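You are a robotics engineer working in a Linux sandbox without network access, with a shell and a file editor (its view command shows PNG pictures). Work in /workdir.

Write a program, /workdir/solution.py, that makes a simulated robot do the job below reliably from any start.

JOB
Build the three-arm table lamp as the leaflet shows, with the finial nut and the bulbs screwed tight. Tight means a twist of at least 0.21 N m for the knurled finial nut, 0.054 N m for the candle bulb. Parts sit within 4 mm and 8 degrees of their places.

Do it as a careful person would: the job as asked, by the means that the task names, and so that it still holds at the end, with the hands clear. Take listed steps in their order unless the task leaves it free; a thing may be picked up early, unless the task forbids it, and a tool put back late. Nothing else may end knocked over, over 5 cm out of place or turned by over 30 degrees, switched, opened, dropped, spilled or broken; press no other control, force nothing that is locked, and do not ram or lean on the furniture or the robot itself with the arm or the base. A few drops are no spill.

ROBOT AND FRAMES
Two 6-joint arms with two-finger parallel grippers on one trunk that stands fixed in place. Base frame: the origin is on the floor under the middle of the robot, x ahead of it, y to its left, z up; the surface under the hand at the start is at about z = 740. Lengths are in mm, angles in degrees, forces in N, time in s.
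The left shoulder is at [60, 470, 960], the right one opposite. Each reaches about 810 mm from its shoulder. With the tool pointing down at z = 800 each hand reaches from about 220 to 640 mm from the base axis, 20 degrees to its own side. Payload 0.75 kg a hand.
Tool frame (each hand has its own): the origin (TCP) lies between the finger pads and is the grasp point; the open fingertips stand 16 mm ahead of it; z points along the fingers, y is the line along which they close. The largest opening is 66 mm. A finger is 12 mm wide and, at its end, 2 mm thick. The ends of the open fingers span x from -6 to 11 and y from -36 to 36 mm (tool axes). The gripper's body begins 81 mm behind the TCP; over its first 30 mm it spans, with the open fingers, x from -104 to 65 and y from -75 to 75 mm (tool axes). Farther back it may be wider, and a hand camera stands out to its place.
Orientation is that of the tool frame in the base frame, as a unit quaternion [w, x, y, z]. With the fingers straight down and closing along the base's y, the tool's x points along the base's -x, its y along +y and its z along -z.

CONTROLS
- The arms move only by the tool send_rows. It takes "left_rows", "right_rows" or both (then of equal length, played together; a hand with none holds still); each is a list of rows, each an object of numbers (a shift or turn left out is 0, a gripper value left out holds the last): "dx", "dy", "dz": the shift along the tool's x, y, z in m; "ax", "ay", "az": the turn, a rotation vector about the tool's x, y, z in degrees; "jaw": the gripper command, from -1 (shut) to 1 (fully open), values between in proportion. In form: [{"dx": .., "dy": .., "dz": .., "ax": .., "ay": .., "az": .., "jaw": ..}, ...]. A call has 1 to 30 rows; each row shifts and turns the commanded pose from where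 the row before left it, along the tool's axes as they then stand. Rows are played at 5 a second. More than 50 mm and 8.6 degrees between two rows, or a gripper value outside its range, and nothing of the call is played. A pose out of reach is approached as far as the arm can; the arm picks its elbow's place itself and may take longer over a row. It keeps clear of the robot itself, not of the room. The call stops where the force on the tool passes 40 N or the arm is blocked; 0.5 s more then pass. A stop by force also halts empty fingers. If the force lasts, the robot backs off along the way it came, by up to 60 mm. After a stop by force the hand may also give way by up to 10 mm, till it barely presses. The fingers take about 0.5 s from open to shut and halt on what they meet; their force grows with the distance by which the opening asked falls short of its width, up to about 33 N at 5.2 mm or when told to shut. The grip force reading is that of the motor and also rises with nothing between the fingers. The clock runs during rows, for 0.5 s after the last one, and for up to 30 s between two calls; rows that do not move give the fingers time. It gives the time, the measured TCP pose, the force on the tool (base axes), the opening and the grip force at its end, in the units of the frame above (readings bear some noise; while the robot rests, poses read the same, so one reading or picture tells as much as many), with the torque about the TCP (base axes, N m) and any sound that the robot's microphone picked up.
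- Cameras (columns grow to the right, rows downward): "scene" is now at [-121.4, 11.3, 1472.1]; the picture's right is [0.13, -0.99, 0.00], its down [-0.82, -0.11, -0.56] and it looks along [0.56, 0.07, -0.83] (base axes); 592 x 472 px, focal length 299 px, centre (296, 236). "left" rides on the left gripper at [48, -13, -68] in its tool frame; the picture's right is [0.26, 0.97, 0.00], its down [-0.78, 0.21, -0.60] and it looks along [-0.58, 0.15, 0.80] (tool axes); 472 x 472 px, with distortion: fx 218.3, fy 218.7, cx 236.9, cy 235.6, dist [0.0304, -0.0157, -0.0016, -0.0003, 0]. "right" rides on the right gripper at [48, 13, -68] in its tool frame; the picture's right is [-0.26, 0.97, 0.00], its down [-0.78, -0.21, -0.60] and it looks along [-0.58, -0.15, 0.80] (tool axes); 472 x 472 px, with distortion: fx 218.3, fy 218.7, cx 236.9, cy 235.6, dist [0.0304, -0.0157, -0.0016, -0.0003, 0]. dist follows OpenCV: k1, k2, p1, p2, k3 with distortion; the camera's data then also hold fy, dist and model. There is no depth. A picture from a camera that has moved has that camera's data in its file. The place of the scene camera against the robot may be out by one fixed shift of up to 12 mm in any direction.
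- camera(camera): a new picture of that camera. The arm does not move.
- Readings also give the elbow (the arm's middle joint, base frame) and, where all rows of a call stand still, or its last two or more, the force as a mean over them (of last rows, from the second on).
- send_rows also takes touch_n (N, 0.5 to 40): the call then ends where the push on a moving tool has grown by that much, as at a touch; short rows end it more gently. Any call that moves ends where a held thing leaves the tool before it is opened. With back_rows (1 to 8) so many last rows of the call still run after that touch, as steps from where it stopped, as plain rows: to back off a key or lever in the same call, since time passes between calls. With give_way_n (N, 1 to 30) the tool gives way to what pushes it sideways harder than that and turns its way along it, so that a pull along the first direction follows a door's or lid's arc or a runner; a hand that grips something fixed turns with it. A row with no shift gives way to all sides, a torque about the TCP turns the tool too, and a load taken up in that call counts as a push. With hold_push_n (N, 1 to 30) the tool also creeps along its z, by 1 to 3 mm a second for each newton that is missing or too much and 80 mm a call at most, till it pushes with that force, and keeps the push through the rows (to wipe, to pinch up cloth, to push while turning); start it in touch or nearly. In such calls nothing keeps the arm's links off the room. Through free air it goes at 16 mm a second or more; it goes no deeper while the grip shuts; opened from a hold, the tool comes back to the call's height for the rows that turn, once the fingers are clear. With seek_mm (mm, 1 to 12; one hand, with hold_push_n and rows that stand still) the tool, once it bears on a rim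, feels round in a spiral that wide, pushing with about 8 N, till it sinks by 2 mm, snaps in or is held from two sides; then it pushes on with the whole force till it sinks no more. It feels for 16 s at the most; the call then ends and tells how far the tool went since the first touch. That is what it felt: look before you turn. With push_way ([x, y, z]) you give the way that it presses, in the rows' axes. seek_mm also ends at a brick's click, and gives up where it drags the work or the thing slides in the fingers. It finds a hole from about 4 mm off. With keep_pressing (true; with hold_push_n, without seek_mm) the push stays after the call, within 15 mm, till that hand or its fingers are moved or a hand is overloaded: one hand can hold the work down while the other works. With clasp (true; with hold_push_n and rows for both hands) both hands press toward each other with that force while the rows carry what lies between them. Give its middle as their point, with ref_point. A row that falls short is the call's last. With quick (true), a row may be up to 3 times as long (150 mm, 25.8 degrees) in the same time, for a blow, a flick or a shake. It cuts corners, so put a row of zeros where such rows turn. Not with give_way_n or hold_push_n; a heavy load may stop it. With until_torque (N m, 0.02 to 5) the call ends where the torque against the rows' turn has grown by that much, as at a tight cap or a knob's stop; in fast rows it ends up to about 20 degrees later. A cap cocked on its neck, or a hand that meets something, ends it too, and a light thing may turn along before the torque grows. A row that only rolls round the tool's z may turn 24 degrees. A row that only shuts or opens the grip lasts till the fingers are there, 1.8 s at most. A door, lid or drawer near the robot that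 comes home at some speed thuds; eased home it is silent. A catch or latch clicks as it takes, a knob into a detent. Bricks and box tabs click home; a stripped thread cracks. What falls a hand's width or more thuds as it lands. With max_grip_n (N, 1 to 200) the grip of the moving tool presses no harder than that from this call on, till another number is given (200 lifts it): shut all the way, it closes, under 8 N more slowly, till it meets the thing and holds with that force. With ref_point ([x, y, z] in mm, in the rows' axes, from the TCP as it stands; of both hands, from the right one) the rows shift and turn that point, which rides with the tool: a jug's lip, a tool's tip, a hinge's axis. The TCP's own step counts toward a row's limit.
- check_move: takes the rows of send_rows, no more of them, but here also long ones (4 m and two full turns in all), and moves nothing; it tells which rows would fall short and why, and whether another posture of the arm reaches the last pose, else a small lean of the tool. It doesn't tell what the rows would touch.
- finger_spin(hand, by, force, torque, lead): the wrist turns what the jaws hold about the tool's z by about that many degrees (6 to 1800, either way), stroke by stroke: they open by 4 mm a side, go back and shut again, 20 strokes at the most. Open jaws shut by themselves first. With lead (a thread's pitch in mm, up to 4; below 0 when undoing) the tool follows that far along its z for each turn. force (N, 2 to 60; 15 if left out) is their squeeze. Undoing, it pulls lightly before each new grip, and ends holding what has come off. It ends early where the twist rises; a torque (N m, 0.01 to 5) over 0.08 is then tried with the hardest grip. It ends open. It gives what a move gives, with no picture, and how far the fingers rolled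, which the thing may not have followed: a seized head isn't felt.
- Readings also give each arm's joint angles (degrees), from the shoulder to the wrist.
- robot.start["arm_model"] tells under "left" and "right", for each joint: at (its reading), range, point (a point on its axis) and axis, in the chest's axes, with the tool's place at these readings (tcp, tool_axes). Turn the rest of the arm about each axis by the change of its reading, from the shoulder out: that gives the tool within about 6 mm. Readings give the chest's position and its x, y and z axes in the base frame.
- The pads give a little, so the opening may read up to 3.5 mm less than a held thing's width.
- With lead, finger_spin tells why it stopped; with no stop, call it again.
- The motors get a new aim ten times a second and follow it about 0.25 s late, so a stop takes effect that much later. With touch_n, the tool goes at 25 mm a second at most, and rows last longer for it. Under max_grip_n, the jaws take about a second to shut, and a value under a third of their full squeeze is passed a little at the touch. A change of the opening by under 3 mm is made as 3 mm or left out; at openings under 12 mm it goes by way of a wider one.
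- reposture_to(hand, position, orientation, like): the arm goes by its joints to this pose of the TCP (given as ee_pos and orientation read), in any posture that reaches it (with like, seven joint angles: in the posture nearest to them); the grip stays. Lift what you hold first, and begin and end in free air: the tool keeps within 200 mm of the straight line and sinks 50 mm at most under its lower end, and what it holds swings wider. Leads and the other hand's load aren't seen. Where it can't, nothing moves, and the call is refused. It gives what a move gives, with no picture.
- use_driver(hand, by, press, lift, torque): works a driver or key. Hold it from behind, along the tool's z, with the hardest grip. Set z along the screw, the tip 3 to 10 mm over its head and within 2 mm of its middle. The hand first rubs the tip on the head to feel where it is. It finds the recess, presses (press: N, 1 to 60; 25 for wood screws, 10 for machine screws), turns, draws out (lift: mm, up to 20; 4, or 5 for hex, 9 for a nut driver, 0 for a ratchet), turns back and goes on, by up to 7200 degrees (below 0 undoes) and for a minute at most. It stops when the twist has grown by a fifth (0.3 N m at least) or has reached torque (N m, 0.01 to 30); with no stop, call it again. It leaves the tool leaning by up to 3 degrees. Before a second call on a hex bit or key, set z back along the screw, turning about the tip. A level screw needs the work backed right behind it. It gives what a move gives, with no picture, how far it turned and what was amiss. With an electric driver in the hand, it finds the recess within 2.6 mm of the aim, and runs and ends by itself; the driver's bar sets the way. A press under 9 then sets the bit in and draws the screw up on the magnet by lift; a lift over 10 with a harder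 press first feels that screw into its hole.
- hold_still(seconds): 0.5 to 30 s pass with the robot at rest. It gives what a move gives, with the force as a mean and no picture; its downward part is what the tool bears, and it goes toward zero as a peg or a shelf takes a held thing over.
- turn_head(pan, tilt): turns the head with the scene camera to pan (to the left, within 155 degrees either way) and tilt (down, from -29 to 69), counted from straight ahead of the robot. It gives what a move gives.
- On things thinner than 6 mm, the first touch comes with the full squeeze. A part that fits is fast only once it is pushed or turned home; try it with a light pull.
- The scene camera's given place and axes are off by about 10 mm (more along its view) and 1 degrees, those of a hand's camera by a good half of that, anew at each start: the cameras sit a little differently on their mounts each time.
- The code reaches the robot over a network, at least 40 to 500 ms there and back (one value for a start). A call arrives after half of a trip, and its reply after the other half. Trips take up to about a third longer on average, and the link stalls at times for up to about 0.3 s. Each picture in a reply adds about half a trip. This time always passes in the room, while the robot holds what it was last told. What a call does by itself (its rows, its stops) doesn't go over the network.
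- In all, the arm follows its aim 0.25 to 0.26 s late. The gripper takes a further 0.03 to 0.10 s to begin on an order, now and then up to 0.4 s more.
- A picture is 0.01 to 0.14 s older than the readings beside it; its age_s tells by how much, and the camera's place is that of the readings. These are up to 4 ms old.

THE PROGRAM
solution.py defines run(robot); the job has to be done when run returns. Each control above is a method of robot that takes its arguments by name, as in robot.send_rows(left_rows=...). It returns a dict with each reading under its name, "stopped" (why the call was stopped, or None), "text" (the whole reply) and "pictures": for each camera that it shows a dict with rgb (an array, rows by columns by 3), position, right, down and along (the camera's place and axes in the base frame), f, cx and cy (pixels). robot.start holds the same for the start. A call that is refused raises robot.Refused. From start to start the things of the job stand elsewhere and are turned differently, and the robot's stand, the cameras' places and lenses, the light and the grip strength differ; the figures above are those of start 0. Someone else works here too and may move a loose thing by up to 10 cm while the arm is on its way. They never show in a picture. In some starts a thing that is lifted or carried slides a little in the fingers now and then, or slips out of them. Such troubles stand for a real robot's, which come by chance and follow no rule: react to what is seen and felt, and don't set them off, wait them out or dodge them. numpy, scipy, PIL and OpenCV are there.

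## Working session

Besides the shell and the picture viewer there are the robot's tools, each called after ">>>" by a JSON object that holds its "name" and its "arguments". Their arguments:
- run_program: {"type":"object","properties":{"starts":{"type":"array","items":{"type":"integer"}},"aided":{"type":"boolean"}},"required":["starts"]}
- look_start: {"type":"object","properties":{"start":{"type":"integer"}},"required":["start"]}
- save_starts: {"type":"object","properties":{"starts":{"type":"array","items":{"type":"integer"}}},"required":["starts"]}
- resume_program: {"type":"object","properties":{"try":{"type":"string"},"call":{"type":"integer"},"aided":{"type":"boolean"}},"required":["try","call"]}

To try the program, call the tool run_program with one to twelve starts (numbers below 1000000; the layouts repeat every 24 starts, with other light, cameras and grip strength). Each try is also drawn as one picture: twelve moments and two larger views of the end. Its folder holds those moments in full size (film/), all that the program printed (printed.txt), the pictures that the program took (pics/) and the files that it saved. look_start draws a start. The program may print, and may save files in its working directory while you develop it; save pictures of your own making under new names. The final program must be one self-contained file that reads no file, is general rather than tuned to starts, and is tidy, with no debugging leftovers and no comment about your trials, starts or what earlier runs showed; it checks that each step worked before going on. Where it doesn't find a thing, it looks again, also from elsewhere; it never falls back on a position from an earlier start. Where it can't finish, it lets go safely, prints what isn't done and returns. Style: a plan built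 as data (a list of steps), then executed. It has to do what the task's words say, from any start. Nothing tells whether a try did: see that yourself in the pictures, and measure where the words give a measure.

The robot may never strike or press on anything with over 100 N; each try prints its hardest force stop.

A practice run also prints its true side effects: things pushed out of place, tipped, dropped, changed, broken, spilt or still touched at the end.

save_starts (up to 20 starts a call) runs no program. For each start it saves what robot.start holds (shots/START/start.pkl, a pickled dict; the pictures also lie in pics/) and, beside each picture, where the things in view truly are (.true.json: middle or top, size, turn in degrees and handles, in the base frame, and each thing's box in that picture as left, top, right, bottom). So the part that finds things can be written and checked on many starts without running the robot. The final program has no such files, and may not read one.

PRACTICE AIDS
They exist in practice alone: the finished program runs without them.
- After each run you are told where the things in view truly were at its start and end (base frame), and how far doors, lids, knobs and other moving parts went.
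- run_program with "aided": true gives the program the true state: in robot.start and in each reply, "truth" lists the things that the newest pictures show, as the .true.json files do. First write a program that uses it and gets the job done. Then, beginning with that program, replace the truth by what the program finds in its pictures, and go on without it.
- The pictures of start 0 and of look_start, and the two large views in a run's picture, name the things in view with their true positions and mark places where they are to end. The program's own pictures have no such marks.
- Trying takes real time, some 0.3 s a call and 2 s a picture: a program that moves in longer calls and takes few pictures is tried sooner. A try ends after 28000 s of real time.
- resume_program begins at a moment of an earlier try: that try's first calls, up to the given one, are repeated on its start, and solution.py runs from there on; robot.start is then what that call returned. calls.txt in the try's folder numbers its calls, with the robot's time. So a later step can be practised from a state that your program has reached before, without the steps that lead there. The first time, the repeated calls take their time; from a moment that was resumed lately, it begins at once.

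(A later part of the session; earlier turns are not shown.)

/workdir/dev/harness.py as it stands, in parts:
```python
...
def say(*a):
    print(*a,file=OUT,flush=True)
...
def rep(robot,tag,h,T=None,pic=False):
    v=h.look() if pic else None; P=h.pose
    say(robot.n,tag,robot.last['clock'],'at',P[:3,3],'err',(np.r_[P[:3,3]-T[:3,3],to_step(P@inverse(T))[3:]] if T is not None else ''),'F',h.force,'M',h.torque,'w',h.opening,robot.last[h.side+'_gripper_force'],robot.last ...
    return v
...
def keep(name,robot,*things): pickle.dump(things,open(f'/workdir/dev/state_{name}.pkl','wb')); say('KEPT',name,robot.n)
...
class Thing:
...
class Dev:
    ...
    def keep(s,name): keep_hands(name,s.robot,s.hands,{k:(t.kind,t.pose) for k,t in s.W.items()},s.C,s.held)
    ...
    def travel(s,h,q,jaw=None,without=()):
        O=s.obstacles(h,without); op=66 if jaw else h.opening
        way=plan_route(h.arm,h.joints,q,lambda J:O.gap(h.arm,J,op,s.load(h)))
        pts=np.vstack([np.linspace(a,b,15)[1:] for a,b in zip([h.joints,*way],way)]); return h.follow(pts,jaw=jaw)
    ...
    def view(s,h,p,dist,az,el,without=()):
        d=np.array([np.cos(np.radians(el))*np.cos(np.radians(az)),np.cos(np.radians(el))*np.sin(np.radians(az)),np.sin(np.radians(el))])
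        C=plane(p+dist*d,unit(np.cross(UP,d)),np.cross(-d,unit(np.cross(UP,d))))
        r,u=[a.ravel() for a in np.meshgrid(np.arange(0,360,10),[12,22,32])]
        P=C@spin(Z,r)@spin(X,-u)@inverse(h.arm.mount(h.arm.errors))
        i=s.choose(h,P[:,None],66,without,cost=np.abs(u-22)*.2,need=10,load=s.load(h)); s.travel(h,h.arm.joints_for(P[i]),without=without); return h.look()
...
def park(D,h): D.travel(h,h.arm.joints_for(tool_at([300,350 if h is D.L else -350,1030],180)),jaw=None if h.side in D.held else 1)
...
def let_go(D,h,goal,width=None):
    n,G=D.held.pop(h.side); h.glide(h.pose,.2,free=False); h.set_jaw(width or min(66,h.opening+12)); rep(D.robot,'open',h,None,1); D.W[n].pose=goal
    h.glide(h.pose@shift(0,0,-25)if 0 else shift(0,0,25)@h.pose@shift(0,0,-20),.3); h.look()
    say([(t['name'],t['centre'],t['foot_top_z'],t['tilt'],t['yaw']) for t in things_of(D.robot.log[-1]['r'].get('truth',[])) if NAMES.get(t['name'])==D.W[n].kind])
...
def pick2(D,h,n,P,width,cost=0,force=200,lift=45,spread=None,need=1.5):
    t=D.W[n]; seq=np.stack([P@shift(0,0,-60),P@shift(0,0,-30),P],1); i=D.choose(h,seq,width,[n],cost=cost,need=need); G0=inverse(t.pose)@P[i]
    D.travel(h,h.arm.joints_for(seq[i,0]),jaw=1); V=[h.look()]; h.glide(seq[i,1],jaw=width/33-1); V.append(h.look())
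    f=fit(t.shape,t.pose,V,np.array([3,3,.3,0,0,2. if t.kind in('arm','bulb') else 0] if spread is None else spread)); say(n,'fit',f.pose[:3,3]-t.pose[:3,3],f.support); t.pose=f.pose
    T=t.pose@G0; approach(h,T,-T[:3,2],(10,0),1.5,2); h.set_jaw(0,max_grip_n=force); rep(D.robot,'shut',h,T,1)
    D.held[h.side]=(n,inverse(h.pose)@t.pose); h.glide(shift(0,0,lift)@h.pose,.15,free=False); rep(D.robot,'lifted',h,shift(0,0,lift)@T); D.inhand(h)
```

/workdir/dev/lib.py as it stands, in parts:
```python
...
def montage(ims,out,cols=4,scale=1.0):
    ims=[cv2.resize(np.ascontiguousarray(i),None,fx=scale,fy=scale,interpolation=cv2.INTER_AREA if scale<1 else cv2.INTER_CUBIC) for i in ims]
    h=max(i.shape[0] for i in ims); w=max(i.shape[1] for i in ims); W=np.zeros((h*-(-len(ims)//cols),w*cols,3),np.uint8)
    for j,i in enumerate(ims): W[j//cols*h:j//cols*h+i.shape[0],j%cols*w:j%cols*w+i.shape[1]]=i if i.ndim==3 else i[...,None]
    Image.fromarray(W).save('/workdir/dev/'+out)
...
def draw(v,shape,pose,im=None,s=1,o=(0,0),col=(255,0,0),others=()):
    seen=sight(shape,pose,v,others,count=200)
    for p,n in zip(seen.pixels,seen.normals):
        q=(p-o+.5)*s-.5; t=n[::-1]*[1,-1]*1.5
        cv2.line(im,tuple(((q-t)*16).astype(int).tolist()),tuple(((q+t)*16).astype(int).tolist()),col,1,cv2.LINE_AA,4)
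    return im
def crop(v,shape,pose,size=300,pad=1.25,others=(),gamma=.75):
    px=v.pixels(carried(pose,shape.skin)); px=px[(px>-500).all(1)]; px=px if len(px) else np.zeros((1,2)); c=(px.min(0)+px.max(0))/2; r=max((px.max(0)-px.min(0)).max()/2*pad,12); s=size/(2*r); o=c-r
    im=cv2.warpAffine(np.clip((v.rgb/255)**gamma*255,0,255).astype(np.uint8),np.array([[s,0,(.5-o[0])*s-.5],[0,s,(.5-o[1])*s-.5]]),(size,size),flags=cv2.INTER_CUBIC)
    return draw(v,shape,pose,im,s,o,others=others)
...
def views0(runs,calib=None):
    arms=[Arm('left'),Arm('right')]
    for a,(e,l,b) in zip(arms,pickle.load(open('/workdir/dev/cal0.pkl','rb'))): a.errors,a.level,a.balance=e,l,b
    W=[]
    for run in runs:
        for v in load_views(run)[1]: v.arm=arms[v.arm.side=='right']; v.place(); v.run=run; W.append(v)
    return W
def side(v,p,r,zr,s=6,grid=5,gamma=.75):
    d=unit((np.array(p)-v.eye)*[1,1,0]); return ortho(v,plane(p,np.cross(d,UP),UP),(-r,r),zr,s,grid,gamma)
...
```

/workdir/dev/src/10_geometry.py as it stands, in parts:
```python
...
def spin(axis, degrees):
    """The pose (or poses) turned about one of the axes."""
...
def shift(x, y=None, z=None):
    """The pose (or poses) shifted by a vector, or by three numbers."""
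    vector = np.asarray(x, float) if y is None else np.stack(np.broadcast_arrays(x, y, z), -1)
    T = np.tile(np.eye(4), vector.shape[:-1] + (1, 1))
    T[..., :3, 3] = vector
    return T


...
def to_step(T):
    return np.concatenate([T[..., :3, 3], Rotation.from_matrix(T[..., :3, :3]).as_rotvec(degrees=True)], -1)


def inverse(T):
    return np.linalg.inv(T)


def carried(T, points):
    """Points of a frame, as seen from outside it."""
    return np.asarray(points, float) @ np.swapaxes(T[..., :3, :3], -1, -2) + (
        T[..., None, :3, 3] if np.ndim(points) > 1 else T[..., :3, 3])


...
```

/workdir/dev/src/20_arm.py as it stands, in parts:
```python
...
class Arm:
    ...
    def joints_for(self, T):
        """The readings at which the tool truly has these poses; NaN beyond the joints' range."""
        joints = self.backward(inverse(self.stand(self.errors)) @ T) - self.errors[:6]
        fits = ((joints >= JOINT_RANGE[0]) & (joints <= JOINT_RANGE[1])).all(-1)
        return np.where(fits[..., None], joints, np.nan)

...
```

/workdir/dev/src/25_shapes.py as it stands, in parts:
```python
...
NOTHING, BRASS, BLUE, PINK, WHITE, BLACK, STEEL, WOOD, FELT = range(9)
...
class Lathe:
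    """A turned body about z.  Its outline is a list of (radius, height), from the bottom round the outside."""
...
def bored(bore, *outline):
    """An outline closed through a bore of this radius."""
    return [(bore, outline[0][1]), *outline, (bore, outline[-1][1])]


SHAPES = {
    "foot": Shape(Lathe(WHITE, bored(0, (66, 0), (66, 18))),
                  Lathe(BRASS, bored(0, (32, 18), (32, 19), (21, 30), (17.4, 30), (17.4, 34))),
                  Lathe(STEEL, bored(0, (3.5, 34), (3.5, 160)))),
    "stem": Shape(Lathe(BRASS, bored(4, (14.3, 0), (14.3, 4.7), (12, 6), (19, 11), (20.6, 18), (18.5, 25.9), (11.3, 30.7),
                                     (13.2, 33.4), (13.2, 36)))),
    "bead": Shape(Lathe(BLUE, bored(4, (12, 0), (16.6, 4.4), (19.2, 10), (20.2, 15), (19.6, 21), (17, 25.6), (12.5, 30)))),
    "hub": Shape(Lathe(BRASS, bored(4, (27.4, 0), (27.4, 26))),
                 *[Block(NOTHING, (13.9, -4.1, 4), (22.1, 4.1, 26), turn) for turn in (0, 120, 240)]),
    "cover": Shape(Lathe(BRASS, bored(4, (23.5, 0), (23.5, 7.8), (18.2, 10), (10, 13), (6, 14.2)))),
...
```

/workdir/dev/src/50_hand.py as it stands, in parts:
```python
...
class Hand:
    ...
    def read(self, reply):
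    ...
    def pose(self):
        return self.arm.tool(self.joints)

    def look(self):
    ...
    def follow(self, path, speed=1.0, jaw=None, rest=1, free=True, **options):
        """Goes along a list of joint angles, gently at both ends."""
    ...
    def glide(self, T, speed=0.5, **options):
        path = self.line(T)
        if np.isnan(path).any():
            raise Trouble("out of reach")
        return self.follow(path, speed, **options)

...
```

```bash
cd /workdir/dev; python - <<'E'
s=open('src/25_shapes.py').read()
s=s.replace("Lathe(BRASS, bored(4, (27.4, 0), (27.4, 26)))","Lathe(BRASS, bored(4, (12, 0), (12, 5), (27.4, 5), (27.4, 26)))").replace("(13.9, -4.1, 4)","(13.9, -4.1, 6)")
open('src/25_shapes.py','w').write(s)
E
cat > t40.py <<'E'
from lib import *
A=views0(['024_start0','023_start0','020_start0']); H=shift(434.28,-109.25,850.9)@spin(Z,-170.7)
V=[[v for v in A if v.arm.side=='left' and v.run==r][0] for r in('024_start0','023_start0')]+[v for v in A if v.run=='020_start0'][2:3]
ims=[side(v,[434.2,-109.2,749],45,(10,170),4.5,5) for v in V[:2]]
V=views0(['017_start0']); ims.append(side(V[0],[434.2,-109.2,749],45,(10,170),4.5,5)); print(V[0].eye)
montage(ims,'a.png',3)
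E
python t40.py; cat >> harness.py <<'E'
def measure(D,h,target,tshape,spread,tspread,watch=True):
    """fits the held part and the target in the same pictures; returns the target's pose"""
    n,G=D.held[h.side]; o=D.hands[h is D.L]; V=[h.look()]+([o.look()] if watch else []); S=D.W[n].shape
    held=Thing(D.W[n].kind,h.pose@G); tt=Thing(tshape,target)
    f=fit(S,h.pose@G,V,np.array(spread,float),axes=h.pose@shift(3.5,0,14),others=[tt],reaches=(7,4,2,1.2)); held.pose=f.pose
    g=fit(SHAPES[tshape],target,V,np.array(tspread,float),others=[held],reaches=(3,1.5,1.2))
    G2=inverse(h.pose)@f.pose; say('measure held',to_step(inverse(G)@G2),round(f.support,2),f.doubt,'target',to_step(inverse(target)@g.pose),round(g.support,2)); D.held[h.side]=(n,G2)
    D.pics=[draw(v,SHAPES[tshape],g.pose,crop(v,S,f.pose),s=0) if 0 else crop(v,S,f.pose,others=[tt]) for v in V]+[crop(v,SHAPES[tshape],g.pose,others=[held]) for v in V]
    return g.pose
def fit_arm(D,name,k,watch):
    L,R=D.hands; robot=D.robot; A=D.W[name]; H=D.W['hub']
    ts=np.repeat([0,10,20,30],2); P=np.array([A.pose@shift(1.5,0,.3+abs(t)*.085)@spin(Y,t)@spin(Z,y)@spin(X,180)@shift(-3.45,0,-16.3) for t,y in zip(ts,[0,180]*4)])
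    goal=lambda:H.pose@spin(Z,120*k)@shift(18,0,26)
    ok=~np.isnan(R.arm.joints_for(shift(0,0,50)@goal()@inverse(A.pose)@P)).any(1)
    pick2(D,R,name,P[ok],18,cost=ts[ok]*.3,spread=[2,2,1,.3,.3,1.5]); pics=D.pics
    at=lambda z:goal()@shift(0,0,z)@inverse(D.held['right'][1])
    D.travel(R,R.arm.joints_for(at(55))); R.glide(at(38)); D.view(L,carried(goal(),[15,0,10]),*watch)
    for attempt in range(6):
        H.pose=measure(D,R,H.pose,'hub',[1,.4,1,.5,4,.5],[.7,.7,.5,0,0,2]); pics+=D.pics if attempt==0 else D.pics[:2]
        R.glide(at(30),.4); R.look(); R.glide(at(25),.4)
        H.pose=measure(D,R,H.pose,'hub',[.5,.3,.5,.3,2,.3],[.5,.5,.5,0,0,1]); rep(robot,'hover',R,at(25))
        R.glide(at(15),.1,free=False); rep(robot,'try',R,at(20.8),1); L.look()
        if (inverse(goal())@R.pose@D.held['right'][1])[2,3]<17.5: break
        R.glide(shift(0,0,38-(inverse(goal())@R.pose@D.held['right'][1])[2,3])@R.pose,.2,free=False)
    R.glide(shift(0,0,-4-(inverse(goal())@R.pose@D.held['right'][1])[2,3])@R.pose,.12,free=False); rep(robot,'down',R,at(0),1)
    measure(D,R,H.pose,'hub',[1,.4,1,.5,4,.5],[.7,.7,.5,0,0,2]); montage(pics+D.pics,'b.png',5)
    let_go(D,R,goal(),22)
E
cd ..; cat > solution.py <<'E'
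exec(open('/workdir/dev/harness.py').read())
def experiment(robot):
    D=Dev(robot,'f'); L,R=D.hands; F=D.W['foot'].pose
    for n,z in (('stem',36),('bead',72),('hub',102)): D.W[n].pose[2,3]=749+z
    H=D.W['hub']; H.pose=shift(434.28,-109.25,850.9)@spin(Z,-170.7)
    for k in range(3): D.W[f'arm{k}'].pose=shift(383.4+95*k,-216,795.3)@spin(Z,-89.8)
    fit_arm(D,'arm0',0,(150,115,12)); D.keep('l')
E
```

```text
[ 355.52 -190.66  944.89]
```

>>> {"name": "resume_program", "arguments": {"try": "019_start0", "call": 122, "aided": true}}

```text
start 0: the program ran to its end; ended at 348 s after 34 calls; force stops 0; side effects: none; picture: runs/025_start0/film.png
truly, at the start (base frame, mm): lamp foot middle [513.0, -50.0, 829.0], turned -90.0 degrees; brass stem middle [365.0, -169.0, 767.0], turned 66.0 degrees; china bead middle [400.0, 21.0, 764.0], turned -114.0 degrees; lamp hub middle [423.0, 100.0, 762.0], turned -90.0 degrees; hub cover middle [373.0, -42.0, 756.0], turned -90.0 degrees; lamp arm middle [383.0, -262.0, 800.0], turned -90.0 degrees; drip pan middle [329.0, 180.0, 755.0], turned 77.0 degrees; candle sleeve middle [541.0, 77.0, 763.0], turned 12.0 degrees; tulip shade middle [408.0, 246.0, 783.0], turned 79.0 degrees; lamp arm middle [478.0, -262.0, 800.0], turned -90.0 degrees; drip pan middle [488.0, 188.0, 755.0], turned -90.0 degrees; candle sleeve middle [488.0, 91.0, 763.0], turned 56.0 degrees; tulip shade middle [380.0, 382.0, 774.0], turned -44.0 degrees; lamp arm middle [573.0, -262.0, 800.0], turned -90.0 degrees; drip pan middle [583.0, 188.0, 755.0], turned -90.0 degrees; candle sleeve middle [543.0, -159.0, 763.0], turned -45.0 degrees
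truly, at the end (base frame, mm): lamp foot middle [434.0, -109.0, 829.0], turned -83.0 degrees; brass stem middle [435.0, -109.0, 803.0], turned 170.0 degrees; china bead middle [434.0, -109.0, 836.0], turned 170.0 degrees; lamp hub middle [434.0, -109.0, 865.0], turned -172.0 degrees; hub cover middle [373.0, -42.0, 756.0], turned -90.0 degrees; lamp arm middle [369.0, -118.0, 880.0], turned -172.0 degrees; drip pan middle [329.0, 180.0, 755.0], turned 77.0 degrees; candle sleeve middle [541.0, 77.0, 763.0], turned 12.0 degrees; tulip shade middle [408.0, 246.0, 783.0], turned 79.0 degrees; lamp arm middle [478.0, -262.0, 800.0], turned -90.0 degrees; drip pan middle [488.0, 188.0, 755.0], turned -90.0 degrees; candle sleeve middle [488.0, 91.0, 763.0], turned 56.0 degrees; tulip shade middle [380.0, 382.0, 774.0], turned -44.0 degrees; lamp arm middle [573.0, -262.0, 800.0], turned -90.0 degrees; drip pan middle [583.0, 188.0, 755.0], turned -90.0 degrees; candle sleeve middle [543.0, -159.0, 763.0], turned -45.0 degrees
```

```bash
cd /workdir; cut -c1-190 runs/025_start0/out.txt | grep -v "e 12\|e 13"
```

```text
chose (np.float64(23.067931843397567), np.int64(0), np.float64(1.6000003814697266)) [ 35.49  26.53 102.66   3.87  54.55 -52.72]
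arm0 fit [-0.18 -0.7  -0.17] 0.47758585307877877
   e 10 [-0.86  1.58  0.85]
   e 0 [ 0.41  0.97 -0.74]
9 shut 300.7 at [ 383.57 -213.93  810.71] err [ 0.34  0.82 -1.02 -0.01 -0.21  0.11] F [0.3 1.  4.5] M [-0.14  0.12 -0.02] w 11.0 32.3 None {}
10 lifted 305.4 at [ 383.29 -215.18  853.12] err [ 0.06 -0.44 -3.61 -0.23 -0.05 -0.12] F [-0.1  0.5 -4.6] M [ 0.17 -0.09 -0.04] w 11.0 32.8 None {}
arm0 in hand [ 0.09  0.02 -0.   -0.09 -0.55  0.08] 0.46072100696263873 at [ 2.71  0.45 15.6 ]
chose (np.float64(5.891470485504673), np.int64(48), np.float64(12.0)) [ 49.08  32.68  99.05 120.09  34.48 -90.9 ]
measure held [-0.06  0.15 -0.13 -0.07 -0.36  0.1 ] 0.26 [0.09 0.14 0.15 0.31 0.13 0.27] target [-0.22  0.59  0.32 -0.   -0.   -0.94] 0.31
measure held [-0.03 -0.04 -0.02 -0.09  0.03  0.03] 0.26 [0.08 0.13 0.15 0.22 0.14 0.2 ] target [ 0.05  0.15  0.08  0.   -0.   -0.3 ] 0.27
22 hover 327.0 at [ 419.5  -112.59  917.24] err [ 0.08 -0.29 -0.8   0.29 -0.23  0.27] F [1.2 0.3 1.5] M [-0.05  0.12  0.03] w 11.0 32.9 None {}
24 try 331.7 at [ 418.5  -111.89  909.91] err [-0.92  0.4  -3.94  0.05 -0.16 -0.07] F [-0.6 -0.8  1.9] M [-0.05  0.14  0.03] w 11.0 33.0 None {}
27 down 336.6 at [ 418.55 -112.08  893.58] err [-0.87  0.22  0.54  0.12 -0.42 -0.4 ] F [-2.9 -4.1  6.3] M [0.06 0.04 0.02] w 11.0 33.4 None {}
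measure held [-0.04  0.07 -0.12  0.   -0.3  -0.11] 0.29 [0.11 0.15 0.27 0.31 0.22 0.28] target [ 0.07 -0.01  0.11 -0.   -0.    0.29] 0.27
32 open 343.5 at [ 419.12 -111.27  893.49] err  F [1.4 0.4 4.7] M [-0.02  0.11  0.  ] w 22.0 0.1 None {}
[('lamp arm', [369.0, -118.0, 880.0], [836.0, 923.0], 5, -172.0), ('lamp arm', [478.0, -262.0, 800.0], [759.0, 841.0], 2, -90.0)]
KEPT l 34
```

View /workdir/dev/a.png

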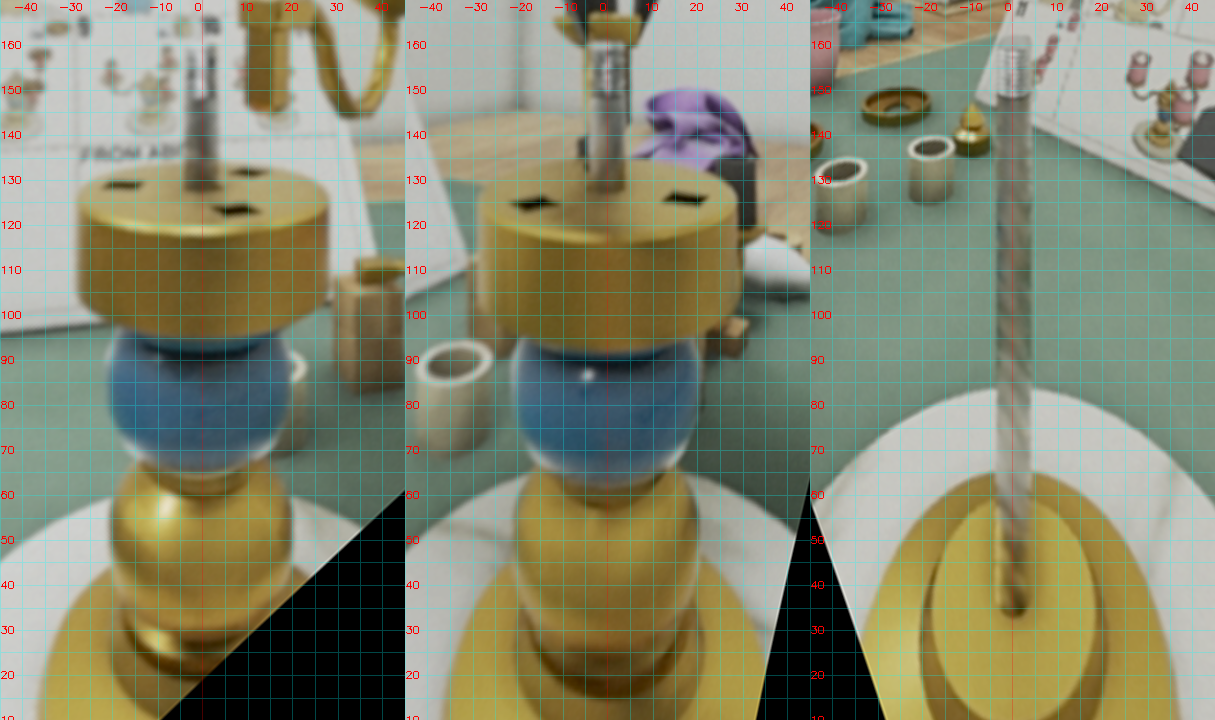

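```bash
cd /workdir/dev; python - <<'E'
s=open('src/25_shapes.py').read()
s=s.replace("Lathe(BRASS, bored(4, (12, 0), (12, 5), (27.4, 5), (27.4, 26)))","Lathe(BRASS, bored(4, (27.4, 0), (27.4, 26)))").replace("(13.9, -4.1, 6)","(13.9, -4.1, 4)")
s=s.replace("(17.4, 30), (17.4, 34))","(17.4, 30), (17.4, 36))").replace("(3.5, 34), (3.5, 160)","(3.7, 36), (3.7, 160)")
open('src/25_shapes.py','w').write(s)
s=open('harness.py').read()
s=s.replace("def fit_arm(D,name,k,watch):","def fit_arm(D,name,k,watch,turn=0):").replace("[.7,.7,.5,0,0,2]); pics+=","[.7,.7,.5,1.5,1.5,2]); pics+=")
s=s.replace("    let_go(D,R,goal(),22)","""    if turn:
        park(D,L); C=shift(H.pose[:3,3]); P0=shift(0,0,.5)@R.pose; J=R.arm.joints_for(C@spin(Z,np.linspace(0,turn,40)[1:])@inverse(C)@P0); say(J[-1]); R.follow(J,.4,free=False); M=C@spin(Z,turn)@inverse(C); rep(robot,'turned',R,M@P0,1)
        for n,t in D.W.items():
            if n=='hub' or n[:3]=='arm' and t.pose[2,3]>850: t.pose=M@t.pose
    let_go(D,R,goal(),22)""")
open('harness.py','w').write(s)
E
cd ..; tail -1 runs/025_start0/calls.txt; cat > solution.py <<'E'
exec(open('/workdir/dev/harness.py').read())
def experiment(robot):
    D=Dev(robot,'l'); L,R=D.hands; F=D.W['foot'].pose; park(D,L)
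    fit_arm(D,'arm1',1,(170,120,15),-120); D.keep('m')
    fit_arm(D,'arm2',2,(170,120,15)); park(D,L); D.keep('n')
E
```

```text
156 347.8 s camera
```

>>> {"name": "resume_program", "arguments": {"try": "025_start0", "call": 156, "aided": true}}

```text
start 0: the program ran to its end; ended at 413 s after 31 calls; force stops 0; side effects: lamp arm1 is still touched; picture: runs/026_start0/film.png
truly, at the start (base frame, mm): lamp foot middle [513.0, -50.0, 829.0], turned -90.0 degrees; brass stem middle [365.0, -169.0, 767.0], turned 66.0 degrees; china bead middle [400.0, 21.0, 764.0], turned -114.0 degrees; lamp hub middle [423.0, 100.0, 762.0], turned -90.0 degrees; hub cover middle [373.0, -42.0, 756.0], turned -90.0 degrees; lamp arm middle [383.0, -262.0, 800.0], turned -90.0 degrees; drip pan middle [329.0, 180.0, 755.0], turned 77.0 degrees; candle sleeve middle [541.0, 77.0, 763.0], turned 12.0 degrees; tulip shade middle [408.0, 246.0, 783.0], turned 79.0 degrees; lamp arm middle [478.0, -262.0, 800.0], turned -90.0 degrees; drip pan middle [488.0, 188.0, 755.0], turned -90.0 degrees; candle sleeve middle [488.0, 91.0, 763.0], turned 56.0 degrees; tulip shade middle [380.0, 382.0, 774.0], turned -44.0 degrees; lamp arm middle [573.0, -262.0, 800.0], turned -90.0 degrees; drip pan middle [583.0, 188.0, 755.0], turned -90.0 degrees; candle sleeve middle [543.0, -159.0, 763.0], turned -45.0 degrees
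truly, at the end (base frame, mm): lamp foot middle [434.0, -109.0, 829.0], turned -83.0 degrees; brass stem middle [434.0, -109.0, 803.0], turned 170.0 degrees; china bead middle [434.0, -109.0, 836.0], turned 170.0 degrees; lamp hub middle [434.0, -109.0, 864.0], turned -169.0 degrees; hub cover middle [373.0, -42.0, 756.0], turned -90.0 degrees; lamp arm middle [371.0, -122.0, 882.0], turned -169.0 degrees; drip pan middle [329.0, 180.0, 755.0], turned 77.0 degrees; candle sleeve middle [541.0, 77.0, 763.0], turned 12.0 degrees; tulip shade middle [408.0, 246.0, 783.0], turned 79.0 degrees; lamp arm middle [474.0, -159.0, 883.0], turned -52.0 degrees; drip pan middle [488.0, 188.0, 755.0], turned -90.0 degrees; candle sleeve middle [488.0, 91.0, 763.0], turned 56.0 degrees; tulip shade middle [380.0, 382.0, 774.0], turned -44.0 degrees; lamp arm middle [573.0, -262.0, 800.0], turned -90.0 degrees; drip pan middle [583.0, 188.0, 755.0], turned -90.0 degrees; candle sleeve middle [543.0, -159.0, 763.0], turned -45.0 degrees
  r = _umath_linalg.det(a, signature=signature)
rm/_rotation.pyx", line 1159, in scipy.spatial.transform._rotation.Rotation.from_matrix
    u, s, vh = gufunc(a, signature=signature)
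               ~~~~~~^^^^^^^^^^^^^^^^^^^^^^^^
    raise LinAlgError("SVD did not converge")
numpy.linalg.LinAlgError: SVD did not converge
```

```bash
cd /workdir; cut -c1-190 runs/026_start0/out.txt | grep -v "e 12\|e 13"
```

```text
chose (np.float64(21.140858967162323), np.int64(1), np.float64(1.6000003814697266)) [ 28.29  38.54  80.31   3.99  64.89 120.02]
arm1 fit [0.49 0.41 0.67] 0.4119242199973168
   e 10 [ 0.93 -0.19 -0.72]
   e 0 [0.06 0.5  1.36]
10 shut 370.6 at [ 478.57 -220.06  813.25] err [-0.36  0.53  0.7  -0.05 -0.08  0.49] F [ 0.4 -0.9  3.9] M [-0.09  0.05  0.01] w 11.0 33.5 None {}
11 lifted 375.2 at [ 478.57 -219.64  853.44] err [-0.36  0.95 -4.12 -0.17  0.33  0.2 ] F [ 2.4  0.8 -3.4] M [ 0.13 -0.03 -0.03] w 11.0 33.7 None {}
arm1 in hand [ 0.31 -0.4  -0.73 -0.71  1.14 -0.16] 0.3967977004761877 at [ 5.08  0.18 16.46]
chose (np.float64(5.984791259573616), np.int64(48), np.float64(12.0)) [ 48.12  34.28  91.29 111.53  26.92 -78.73]
measure held [ 0.37 -0.09 -0.73  0.01 -0.5  -0.  ] 0.29 [0.23 0.12 0.28 0.22 0.22 0.12] target [-0.07 -1.18  0.28 -0.53  1.93 -0.27] 0.31
measure held [-0.05  0.04  0.23  0.07  0.3  -0.05] 0.27 [0.18 0.13 0.29 0.19 0.22 0.12] target [ 0.01 -0.18  0.02  0.    0.   -0.13] 0.29
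23 hover 395.0 at [ 445.56 -127.99  921.43] err [-0.52 -0.72  1.63  0.29 -0.05  0.18] F [7.2 5.1 0. ] M [-0.02  0.17  0.01] w 11.0 32.4 None {}
25 try 400.0 at [ 446.24 -126.66  910.67] err [ 0.03  0.56 -4.93  0.08 -0.18  0.29] F [0.5 0.3 2. ] M [-0.03  0.2   0.01] w 11.0 33.2 None {}
28 down 404.7 at [ 448.16 -125.61  896.24] err [ 1.29  1.32  1.42  0.39 -0.71  0.35] F [ 0.1 -1.   5.4] M [-0.06  0.27  0.03] w 11.0 33.2 None {}
measure held [ 0.14  0.26  0.04 -0.37  0.95  0.09] 0.25 [0.32 0.22 0.45 0.25 0.31 0.18] target [-0.1  -0.4  -0.5  -0.01 -0.    0.34] 0.28
[  43.02   36.34   67.      3.06   82.93 -143.18]
Traceback (most recent call last):
  File "<string>", line 23, in run
  File "solution.py", line 4, in experiment
    fit_arm(D,'arm1',1,(170,120,15),-120); D.keep('m')
    ~~~~~~~^^^^^^^^^^^^^^^^^^^^^^^^^^^^^^
  File "<string>", line 191, in fit_arm
  File "/workdir/dev/src/50_hand.py", line 76, in follow
    steps = to_step(inverse(poses[:-1]) @ poses[1:])
  File "/workdir/dev/src/10_geometry.py", line 31, in to_step
    return np.concatenate([T[..., :3, 3], Rotation.from_matrix(T[..., :3, :3]).as_rotvec(degrees=True)], -1)
                                          ~~~~~~~~~~~~~~~~~~~~^^^^^^^^^^^^^^^^
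  File "scipy/spatial/transform/_rotation.pyx", line 1159, in scipy.spatial.transform._rotation.Rotation.from_matrix
numpy.linalg.LinAlgError: SVD did not converge
```

```bash
cd /workdir; ls; ls dev dev/src; wc -l dev/src/*.py dev/*.py; ls runs | tail -30
```

```text
dev
pics
runs
shots
solution.py
start0
dev:
a.png
b.png
ba.py
ba0.pkl
ba1.pkl
ba1.txt
ba2.pkl
ba2.txt
baext.py
base0.py
base1.py
c.png
cal0.pkl
cal_006_start0.pkl
cal_007_start0.pkl
cal_007_start10.pkl
cal_007_start13.pkl
cal_007_start14.pkl
cal_007_start19.pkl
cal_007_start20.pkl
cal_007_start21.pkl
cal_007_start23.pkl
cal_007_start3.pkl
cal_007_start5.pkl
cal_007_start6.pkl
cal_007_start9.pkl
fit1.py
harness.py
kin.py
last.py
lib.py
m0.png
m1.png
mont.py
poses.pkl
sel.py
seq.pkl
src
state_b.pkl
state_c.pkl
state_d.pkl
state_e.pkl
state_f.pkl
state_g.pkl
state_h.pkl
state_j.pkl
state_k.pkl
state_l.pkl
t1.py
t10.py
t11.py
t12.py
t13.py
t14.py
t15.py
t16.py
t17.py
t18.py
t19.py
t2.py
t20.py
t21.py
t22.py
t23.py
t24.py
t25.py
t26.py
t27.py
t28.py
t29.py
t3.py
t30.py
t31.py
t32.py
t33.py
t34.py
t35.py
t36.py
t37.py
t38.py
t39.py
t4.py
t40.py
t5.py
t6.py
t7.py
t8.py
t9.py
tr_006_start0.pkl
tr_006_start1.pkl
tr_006_start2.pkl
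tr_007_start0.pkl
tr_007_start14.pkl
tr_007_start3.pkl
tr_007_start5.pkl

dev/src:
00_head.py
10_geometry.py
20_arm.py
25_shapes.py
30_view.py
35_calibrate.py
40_fit.py
45_room.py
50_hand.py
    19 dev/src/00_head.py
    62 dev/src/10_geometry.py
    85 dev/src/20_arm.py
   193 dev/src/25_shapes.py
    78 dev/src/30_view.py
   109 dev/src/35_calibrate.py
   116 dev/src/40_fit.py
   108 dev/src/45_room.py
   113 dev/src/50_hand.py
    80 dev/ba.py
    53 dev/baext.py
    48 dev/base0.py
    57 dev/base1.py
    39 dev/fit1.py
   194 dev/harness.py
    60 dev/kin.py
     7 dev/last.py
   158 dev/lib.py
    17 dev/mont.py
    60 dev/sel.py
    19 dev/t1.py
     8 dev/t10.py
     6 dev/t11.py
    21 dev/t12.py
     8 dev/t13.py
    36 dev/t14.py
    20 dev/t15.py
    13 dev/t16.py
    12 dev/t17.py
    19 dev/t18.py
     3 dev/t19.py
    10 dev/t2.py
    11 dev/t20.py
     4 dev/t21.py
    16 dev/t22.py
    15 dev/t23.py
    14 dev/t24.py
    10 dev/t25.py
     7 dev/t26.py
     9 dev/t27.py
     4 dev/t28.py
    10 dev/t29.py
     8 dev/t3.py
     8 dev/t30.py
    10 dev/t31.py
     7 dev/t32.py
    11 dev/t33.py
    27 dev/t34.py
     9 dev/t35.py
    12 dev/t36.py
     9 dev/t37.py
     8 dev/t38.py
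    14 dev/t39.py
    18 dev/t4.py
     6 dev/t40.py
    31 dev/t5.py
    19 dev/t6.py
    19 dev/t7.py
    16 dev/t8.py
    11 dev/t9.py
  2174 total
007_start13
007_start14
007_start19
007_start20
007_start21
007_start23
007_start3
007_start5
007_start6
007_start9
008_start0
009_start0
010_start0
010_start3
011_start0
012_start0
013_start0
014_start0
015_start0
016_start0
017_start0
018_start0
019_start0
020_start0
021_start0
022_start0
023_start0
024_start0
025_start0
026_start0
```

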